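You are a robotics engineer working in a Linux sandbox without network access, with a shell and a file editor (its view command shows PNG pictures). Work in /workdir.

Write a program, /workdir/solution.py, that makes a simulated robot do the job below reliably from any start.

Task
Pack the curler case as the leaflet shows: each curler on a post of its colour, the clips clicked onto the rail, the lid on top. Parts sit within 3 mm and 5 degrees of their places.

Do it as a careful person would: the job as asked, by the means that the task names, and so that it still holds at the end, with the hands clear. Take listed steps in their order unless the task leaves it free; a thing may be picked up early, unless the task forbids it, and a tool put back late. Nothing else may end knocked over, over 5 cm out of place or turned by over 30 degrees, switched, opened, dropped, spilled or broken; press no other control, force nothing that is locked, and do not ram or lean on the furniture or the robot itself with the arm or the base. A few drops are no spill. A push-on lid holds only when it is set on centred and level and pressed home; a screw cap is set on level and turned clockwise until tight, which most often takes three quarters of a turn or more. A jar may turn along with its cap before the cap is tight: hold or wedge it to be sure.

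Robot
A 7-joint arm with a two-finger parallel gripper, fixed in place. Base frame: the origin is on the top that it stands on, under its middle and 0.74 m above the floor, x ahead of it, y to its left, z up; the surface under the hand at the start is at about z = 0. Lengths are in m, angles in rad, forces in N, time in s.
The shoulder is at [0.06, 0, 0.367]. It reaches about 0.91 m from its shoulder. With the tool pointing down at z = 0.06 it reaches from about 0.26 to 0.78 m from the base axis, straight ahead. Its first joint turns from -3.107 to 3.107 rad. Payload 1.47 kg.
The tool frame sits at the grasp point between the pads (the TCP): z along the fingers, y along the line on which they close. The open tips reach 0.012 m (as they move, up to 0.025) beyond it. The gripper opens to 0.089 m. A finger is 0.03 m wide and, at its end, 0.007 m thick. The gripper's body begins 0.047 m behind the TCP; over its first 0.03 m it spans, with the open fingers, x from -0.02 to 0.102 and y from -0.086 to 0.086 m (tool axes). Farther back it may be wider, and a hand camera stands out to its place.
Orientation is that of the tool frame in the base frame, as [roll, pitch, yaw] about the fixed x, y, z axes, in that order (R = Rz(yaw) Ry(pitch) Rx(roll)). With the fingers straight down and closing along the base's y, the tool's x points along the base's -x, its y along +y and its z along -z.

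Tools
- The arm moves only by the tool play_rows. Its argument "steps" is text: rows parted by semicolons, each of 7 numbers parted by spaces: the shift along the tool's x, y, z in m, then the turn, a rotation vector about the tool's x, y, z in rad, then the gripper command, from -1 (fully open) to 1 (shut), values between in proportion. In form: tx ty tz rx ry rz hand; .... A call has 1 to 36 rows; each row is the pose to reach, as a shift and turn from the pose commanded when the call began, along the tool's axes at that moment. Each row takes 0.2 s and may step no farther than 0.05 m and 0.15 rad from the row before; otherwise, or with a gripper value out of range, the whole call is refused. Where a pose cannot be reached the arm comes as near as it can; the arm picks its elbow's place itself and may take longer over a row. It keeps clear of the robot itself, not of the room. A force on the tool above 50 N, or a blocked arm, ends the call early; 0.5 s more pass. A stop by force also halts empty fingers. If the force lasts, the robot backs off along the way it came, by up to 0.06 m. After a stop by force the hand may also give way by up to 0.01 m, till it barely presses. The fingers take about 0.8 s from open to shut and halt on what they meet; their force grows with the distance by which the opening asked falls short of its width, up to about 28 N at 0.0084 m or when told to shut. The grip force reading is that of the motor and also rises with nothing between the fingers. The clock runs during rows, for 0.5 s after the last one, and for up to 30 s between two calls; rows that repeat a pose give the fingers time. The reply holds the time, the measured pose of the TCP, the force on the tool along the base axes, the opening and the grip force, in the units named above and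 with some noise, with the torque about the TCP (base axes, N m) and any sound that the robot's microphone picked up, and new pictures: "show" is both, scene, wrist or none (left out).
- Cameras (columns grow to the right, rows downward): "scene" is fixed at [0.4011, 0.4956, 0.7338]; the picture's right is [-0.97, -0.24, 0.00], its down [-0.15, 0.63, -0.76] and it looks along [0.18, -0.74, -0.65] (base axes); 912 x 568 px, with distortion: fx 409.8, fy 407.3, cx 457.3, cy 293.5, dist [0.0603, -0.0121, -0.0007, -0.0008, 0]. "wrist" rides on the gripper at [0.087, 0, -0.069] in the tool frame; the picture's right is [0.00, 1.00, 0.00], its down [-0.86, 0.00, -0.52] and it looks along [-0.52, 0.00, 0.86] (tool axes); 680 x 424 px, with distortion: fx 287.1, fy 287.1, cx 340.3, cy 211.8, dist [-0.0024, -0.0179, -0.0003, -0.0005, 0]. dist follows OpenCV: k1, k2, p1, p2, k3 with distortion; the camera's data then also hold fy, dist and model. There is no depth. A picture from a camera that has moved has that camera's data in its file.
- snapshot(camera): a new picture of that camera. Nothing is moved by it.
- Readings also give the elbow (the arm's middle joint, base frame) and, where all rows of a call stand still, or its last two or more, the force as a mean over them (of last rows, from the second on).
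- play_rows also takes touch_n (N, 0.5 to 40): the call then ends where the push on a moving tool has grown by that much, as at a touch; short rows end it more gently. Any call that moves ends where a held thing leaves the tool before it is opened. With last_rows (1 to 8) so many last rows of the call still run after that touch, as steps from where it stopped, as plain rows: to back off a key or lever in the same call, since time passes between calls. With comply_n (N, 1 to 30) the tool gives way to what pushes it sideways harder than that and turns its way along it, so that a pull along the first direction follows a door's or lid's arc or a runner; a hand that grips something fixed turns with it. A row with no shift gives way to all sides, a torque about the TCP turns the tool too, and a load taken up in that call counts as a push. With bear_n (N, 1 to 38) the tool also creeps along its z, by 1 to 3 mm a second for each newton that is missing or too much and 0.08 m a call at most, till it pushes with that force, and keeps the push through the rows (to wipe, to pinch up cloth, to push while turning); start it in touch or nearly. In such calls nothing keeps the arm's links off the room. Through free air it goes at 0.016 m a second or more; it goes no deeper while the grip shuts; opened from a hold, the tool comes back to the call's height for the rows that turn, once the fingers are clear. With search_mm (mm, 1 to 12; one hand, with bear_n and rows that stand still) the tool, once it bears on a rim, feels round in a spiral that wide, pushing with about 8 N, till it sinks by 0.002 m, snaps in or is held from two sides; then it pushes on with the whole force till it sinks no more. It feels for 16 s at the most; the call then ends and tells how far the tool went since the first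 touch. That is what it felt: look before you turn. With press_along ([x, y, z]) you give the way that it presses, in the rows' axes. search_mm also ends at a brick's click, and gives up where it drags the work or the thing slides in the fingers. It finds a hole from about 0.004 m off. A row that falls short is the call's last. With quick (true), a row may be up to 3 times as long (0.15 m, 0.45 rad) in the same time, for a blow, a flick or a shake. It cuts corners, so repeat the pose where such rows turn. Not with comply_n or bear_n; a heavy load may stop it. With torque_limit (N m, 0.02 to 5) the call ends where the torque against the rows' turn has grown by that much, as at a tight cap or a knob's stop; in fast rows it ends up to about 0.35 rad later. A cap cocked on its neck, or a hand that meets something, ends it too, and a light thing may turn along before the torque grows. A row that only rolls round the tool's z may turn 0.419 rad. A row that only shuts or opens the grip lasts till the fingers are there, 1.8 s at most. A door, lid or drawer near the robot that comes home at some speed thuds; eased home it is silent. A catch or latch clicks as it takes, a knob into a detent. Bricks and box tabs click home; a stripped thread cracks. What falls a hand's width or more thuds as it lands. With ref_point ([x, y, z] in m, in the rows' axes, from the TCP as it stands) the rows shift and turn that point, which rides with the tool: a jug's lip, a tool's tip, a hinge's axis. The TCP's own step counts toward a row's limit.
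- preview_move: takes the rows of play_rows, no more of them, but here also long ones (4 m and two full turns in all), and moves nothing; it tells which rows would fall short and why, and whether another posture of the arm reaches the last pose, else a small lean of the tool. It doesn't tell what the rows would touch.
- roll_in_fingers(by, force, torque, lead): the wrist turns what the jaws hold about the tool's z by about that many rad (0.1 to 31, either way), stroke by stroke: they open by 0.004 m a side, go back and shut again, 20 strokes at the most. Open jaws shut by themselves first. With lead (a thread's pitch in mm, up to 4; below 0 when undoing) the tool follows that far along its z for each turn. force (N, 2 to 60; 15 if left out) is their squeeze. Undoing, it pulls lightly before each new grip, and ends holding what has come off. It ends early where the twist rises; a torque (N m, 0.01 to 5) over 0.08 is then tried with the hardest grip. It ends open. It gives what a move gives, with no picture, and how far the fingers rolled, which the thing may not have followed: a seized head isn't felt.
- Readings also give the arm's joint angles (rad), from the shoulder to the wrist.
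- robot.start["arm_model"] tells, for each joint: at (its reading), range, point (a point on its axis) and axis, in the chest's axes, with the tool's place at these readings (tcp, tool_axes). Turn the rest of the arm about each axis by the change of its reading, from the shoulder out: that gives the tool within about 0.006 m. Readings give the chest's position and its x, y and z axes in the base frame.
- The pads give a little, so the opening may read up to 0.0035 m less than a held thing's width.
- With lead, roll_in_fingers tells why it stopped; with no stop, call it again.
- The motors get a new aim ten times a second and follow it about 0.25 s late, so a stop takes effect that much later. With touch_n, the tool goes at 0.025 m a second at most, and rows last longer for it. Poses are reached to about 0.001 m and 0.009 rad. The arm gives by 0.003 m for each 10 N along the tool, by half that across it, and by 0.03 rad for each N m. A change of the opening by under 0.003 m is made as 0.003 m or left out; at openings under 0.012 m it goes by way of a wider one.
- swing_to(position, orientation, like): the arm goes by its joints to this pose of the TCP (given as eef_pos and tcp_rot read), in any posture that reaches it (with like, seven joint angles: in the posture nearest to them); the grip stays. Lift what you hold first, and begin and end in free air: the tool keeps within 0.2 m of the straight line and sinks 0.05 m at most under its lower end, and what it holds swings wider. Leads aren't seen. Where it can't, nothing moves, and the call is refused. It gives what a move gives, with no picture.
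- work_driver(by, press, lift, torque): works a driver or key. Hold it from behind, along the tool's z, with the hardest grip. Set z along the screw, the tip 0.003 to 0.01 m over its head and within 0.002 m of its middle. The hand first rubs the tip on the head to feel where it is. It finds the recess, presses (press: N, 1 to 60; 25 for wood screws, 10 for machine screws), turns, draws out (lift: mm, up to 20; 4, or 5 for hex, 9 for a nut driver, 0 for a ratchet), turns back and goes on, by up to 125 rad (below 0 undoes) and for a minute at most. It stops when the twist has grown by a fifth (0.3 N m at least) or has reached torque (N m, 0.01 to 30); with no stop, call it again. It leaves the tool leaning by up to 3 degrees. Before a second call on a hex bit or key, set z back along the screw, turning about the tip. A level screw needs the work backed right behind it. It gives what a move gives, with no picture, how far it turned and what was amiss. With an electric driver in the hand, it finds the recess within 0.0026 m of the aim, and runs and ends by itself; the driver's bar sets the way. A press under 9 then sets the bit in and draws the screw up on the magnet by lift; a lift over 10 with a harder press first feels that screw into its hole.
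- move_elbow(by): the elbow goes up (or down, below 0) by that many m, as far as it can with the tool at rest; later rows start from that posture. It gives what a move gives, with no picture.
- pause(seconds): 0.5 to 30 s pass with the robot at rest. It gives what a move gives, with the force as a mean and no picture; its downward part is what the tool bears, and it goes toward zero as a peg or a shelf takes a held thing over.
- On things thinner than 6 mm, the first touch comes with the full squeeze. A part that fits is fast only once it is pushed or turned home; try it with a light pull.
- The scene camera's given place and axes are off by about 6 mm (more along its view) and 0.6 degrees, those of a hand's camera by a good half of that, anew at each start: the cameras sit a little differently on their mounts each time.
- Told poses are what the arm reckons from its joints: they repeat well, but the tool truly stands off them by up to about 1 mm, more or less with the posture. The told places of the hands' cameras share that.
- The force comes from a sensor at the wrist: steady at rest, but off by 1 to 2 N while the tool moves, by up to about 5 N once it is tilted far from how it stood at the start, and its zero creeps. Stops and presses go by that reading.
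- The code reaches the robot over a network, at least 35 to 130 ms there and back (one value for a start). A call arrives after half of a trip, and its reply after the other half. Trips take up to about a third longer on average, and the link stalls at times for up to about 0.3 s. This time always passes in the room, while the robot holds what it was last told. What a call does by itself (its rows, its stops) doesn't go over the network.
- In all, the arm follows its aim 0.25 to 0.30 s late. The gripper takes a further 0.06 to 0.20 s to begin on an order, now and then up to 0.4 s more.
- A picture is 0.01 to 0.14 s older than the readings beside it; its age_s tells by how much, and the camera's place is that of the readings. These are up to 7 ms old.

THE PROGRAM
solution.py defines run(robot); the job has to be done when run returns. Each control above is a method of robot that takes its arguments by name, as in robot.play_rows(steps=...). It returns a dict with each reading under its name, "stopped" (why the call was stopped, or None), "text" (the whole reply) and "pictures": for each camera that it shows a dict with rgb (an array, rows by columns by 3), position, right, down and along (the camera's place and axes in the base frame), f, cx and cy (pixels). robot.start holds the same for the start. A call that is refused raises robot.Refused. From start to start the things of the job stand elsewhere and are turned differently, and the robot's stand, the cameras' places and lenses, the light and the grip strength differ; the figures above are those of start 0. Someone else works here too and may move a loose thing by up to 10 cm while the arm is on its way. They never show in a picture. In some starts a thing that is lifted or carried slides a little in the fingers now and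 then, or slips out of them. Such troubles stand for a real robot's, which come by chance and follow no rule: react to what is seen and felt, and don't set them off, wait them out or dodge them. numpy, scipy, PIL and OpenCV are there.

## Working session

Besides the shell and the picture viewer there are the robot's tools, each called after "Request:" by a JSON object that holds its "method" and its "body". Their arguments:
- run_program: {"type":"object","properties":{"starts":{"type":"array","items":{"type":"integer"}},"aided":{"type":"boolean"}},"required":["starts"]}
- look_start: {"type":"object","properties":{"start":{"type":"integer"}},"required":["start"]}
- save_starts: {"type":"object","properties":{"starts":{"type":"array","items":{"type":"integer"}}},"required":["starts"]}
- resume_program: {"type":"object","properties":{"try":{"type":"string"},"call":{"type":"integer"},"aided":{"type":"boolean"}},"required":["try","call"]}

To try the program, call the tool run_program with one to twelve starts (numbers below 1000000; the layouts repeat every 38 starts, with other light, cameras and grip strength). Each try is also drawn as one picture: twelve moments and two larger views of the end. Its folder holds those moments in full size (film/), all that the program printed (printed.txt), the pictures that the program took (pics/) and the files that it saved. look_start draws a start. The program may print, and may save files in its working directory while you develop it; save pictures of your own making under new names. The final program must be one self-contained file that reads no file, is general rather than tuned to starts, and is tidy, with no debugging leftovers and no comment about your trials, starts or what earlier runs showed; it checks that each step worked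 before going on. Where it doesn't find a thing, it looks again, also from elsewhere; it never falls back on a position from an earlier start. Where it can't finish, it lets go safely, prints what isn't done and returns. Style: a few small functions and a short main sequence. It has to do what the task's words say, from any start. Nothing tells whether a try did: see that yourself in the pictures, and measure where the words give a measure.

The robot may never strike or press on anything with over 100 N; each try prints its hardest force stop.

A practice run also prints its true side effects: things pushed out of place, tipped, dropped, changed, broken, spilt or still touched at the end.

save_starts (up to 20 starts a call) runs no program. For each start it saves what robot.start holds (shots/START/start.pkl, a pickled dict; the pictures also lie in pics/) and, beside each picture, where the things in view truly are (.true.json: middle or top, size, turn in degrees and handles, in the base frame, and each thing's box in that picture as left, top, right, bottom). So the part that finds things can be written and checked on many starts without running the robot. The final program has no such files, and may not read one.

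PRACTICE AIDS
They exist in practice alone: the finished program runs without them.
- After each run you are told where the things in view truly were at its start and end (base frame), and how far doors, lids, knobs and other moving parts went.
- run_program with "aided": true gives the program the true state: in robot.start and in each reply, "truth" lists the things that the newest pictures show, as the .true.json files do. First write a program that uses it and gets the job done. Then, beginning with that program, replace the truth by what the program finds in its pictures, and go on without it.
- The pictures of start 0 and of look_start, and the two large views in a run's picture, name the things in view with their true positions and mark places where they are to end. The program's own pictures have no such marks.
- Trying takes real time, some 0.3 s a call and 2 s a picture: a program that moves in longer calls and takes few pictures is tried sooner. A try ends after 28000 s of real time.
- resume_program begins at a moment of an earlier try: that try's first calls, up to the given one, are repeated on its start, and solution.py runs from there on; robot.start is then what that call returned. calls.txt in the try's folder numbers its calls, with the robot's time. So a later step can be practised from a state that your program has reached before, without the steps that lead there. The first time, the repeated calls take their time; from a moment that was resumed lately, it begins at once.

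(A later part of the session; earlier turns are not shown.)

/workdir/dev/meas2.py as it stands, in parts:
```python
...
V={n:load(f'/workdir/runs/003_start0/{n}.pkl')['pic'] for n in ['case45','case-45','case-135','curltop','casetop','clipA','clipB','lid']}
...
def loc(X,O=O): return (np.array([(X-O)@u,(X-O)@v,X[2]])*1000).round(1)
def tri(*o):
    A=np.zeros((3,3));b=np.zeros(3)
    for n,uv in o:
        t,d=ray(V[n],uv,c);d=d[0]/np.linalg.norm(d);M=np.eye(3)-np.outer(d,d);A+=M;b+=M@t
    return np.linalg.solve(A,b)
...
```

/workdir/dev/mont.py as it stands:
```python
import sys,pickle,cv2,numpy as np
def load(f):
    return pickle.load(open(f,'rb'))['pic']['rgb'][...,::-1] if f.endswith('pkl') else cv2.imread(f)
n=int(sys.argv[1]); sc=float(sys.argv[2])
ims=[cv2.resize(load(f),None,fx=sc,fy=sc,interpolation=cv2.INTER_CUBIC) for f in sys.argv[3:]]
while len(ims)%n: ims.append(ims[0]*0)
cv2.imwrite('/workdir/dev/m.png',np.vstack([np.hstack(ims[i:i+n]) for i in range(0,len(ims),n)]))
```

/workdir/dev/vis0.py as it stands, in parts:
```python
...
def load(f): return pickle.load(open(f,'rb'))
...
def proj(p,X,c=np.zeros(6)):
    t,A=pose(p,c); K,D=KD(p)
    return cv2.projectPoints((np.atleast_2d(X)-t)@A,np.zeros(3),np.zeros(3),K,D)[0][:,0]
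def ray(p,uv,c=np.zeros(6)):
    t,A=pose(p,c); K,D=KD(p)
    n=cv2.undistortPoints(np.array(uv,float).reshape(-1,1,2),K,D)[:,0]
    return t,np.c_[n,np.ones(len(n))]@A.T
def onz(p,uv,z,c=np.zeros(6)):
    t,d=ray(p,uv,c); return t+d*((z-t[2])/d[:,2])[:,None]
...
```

View /workdir/dev/m.png

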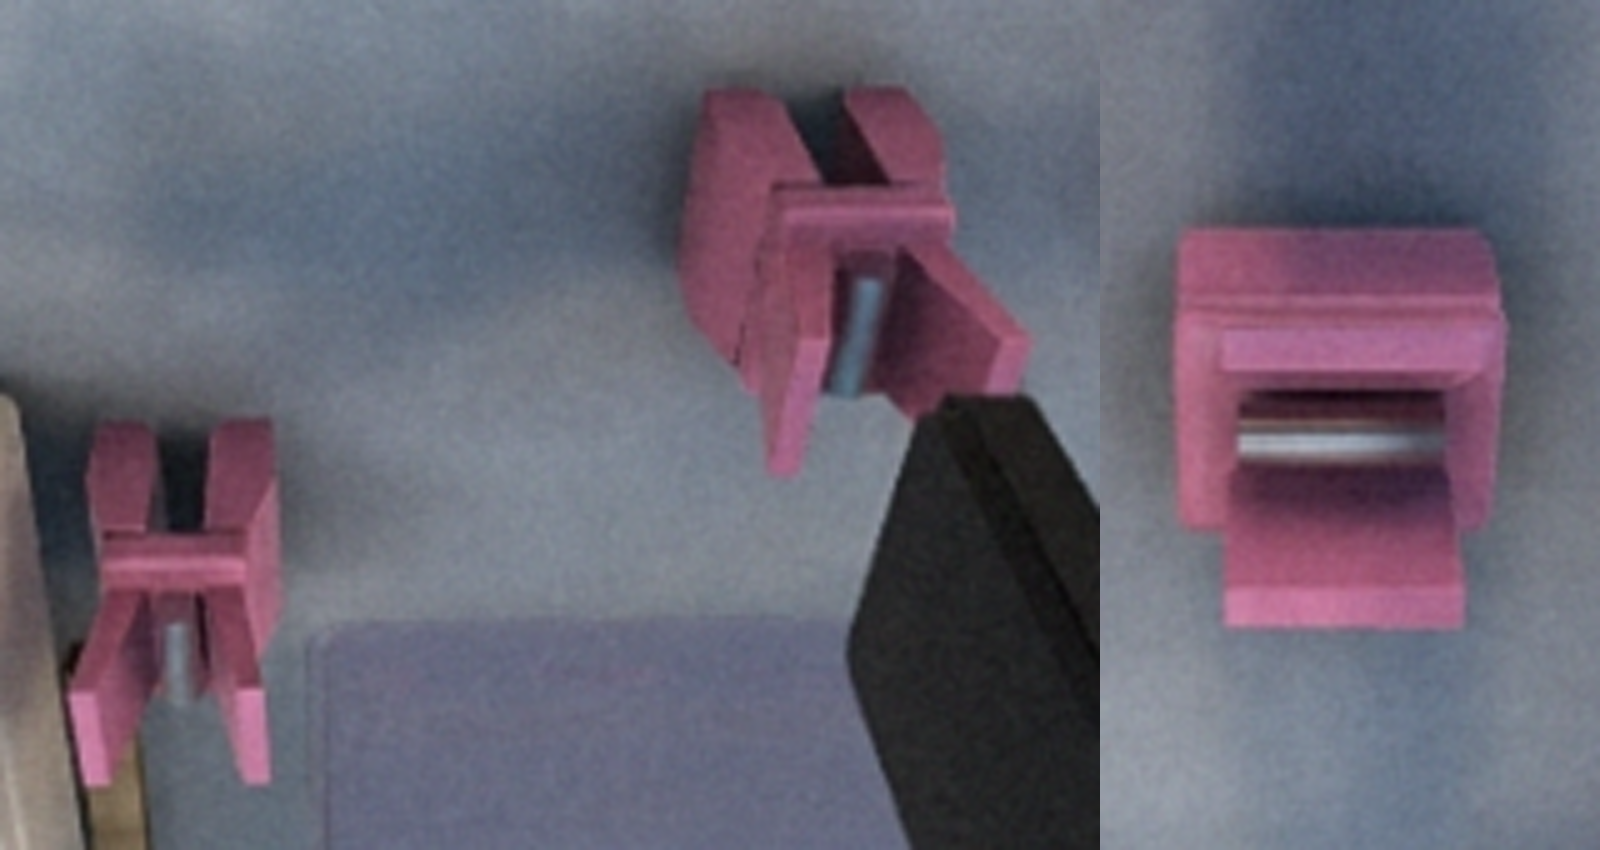

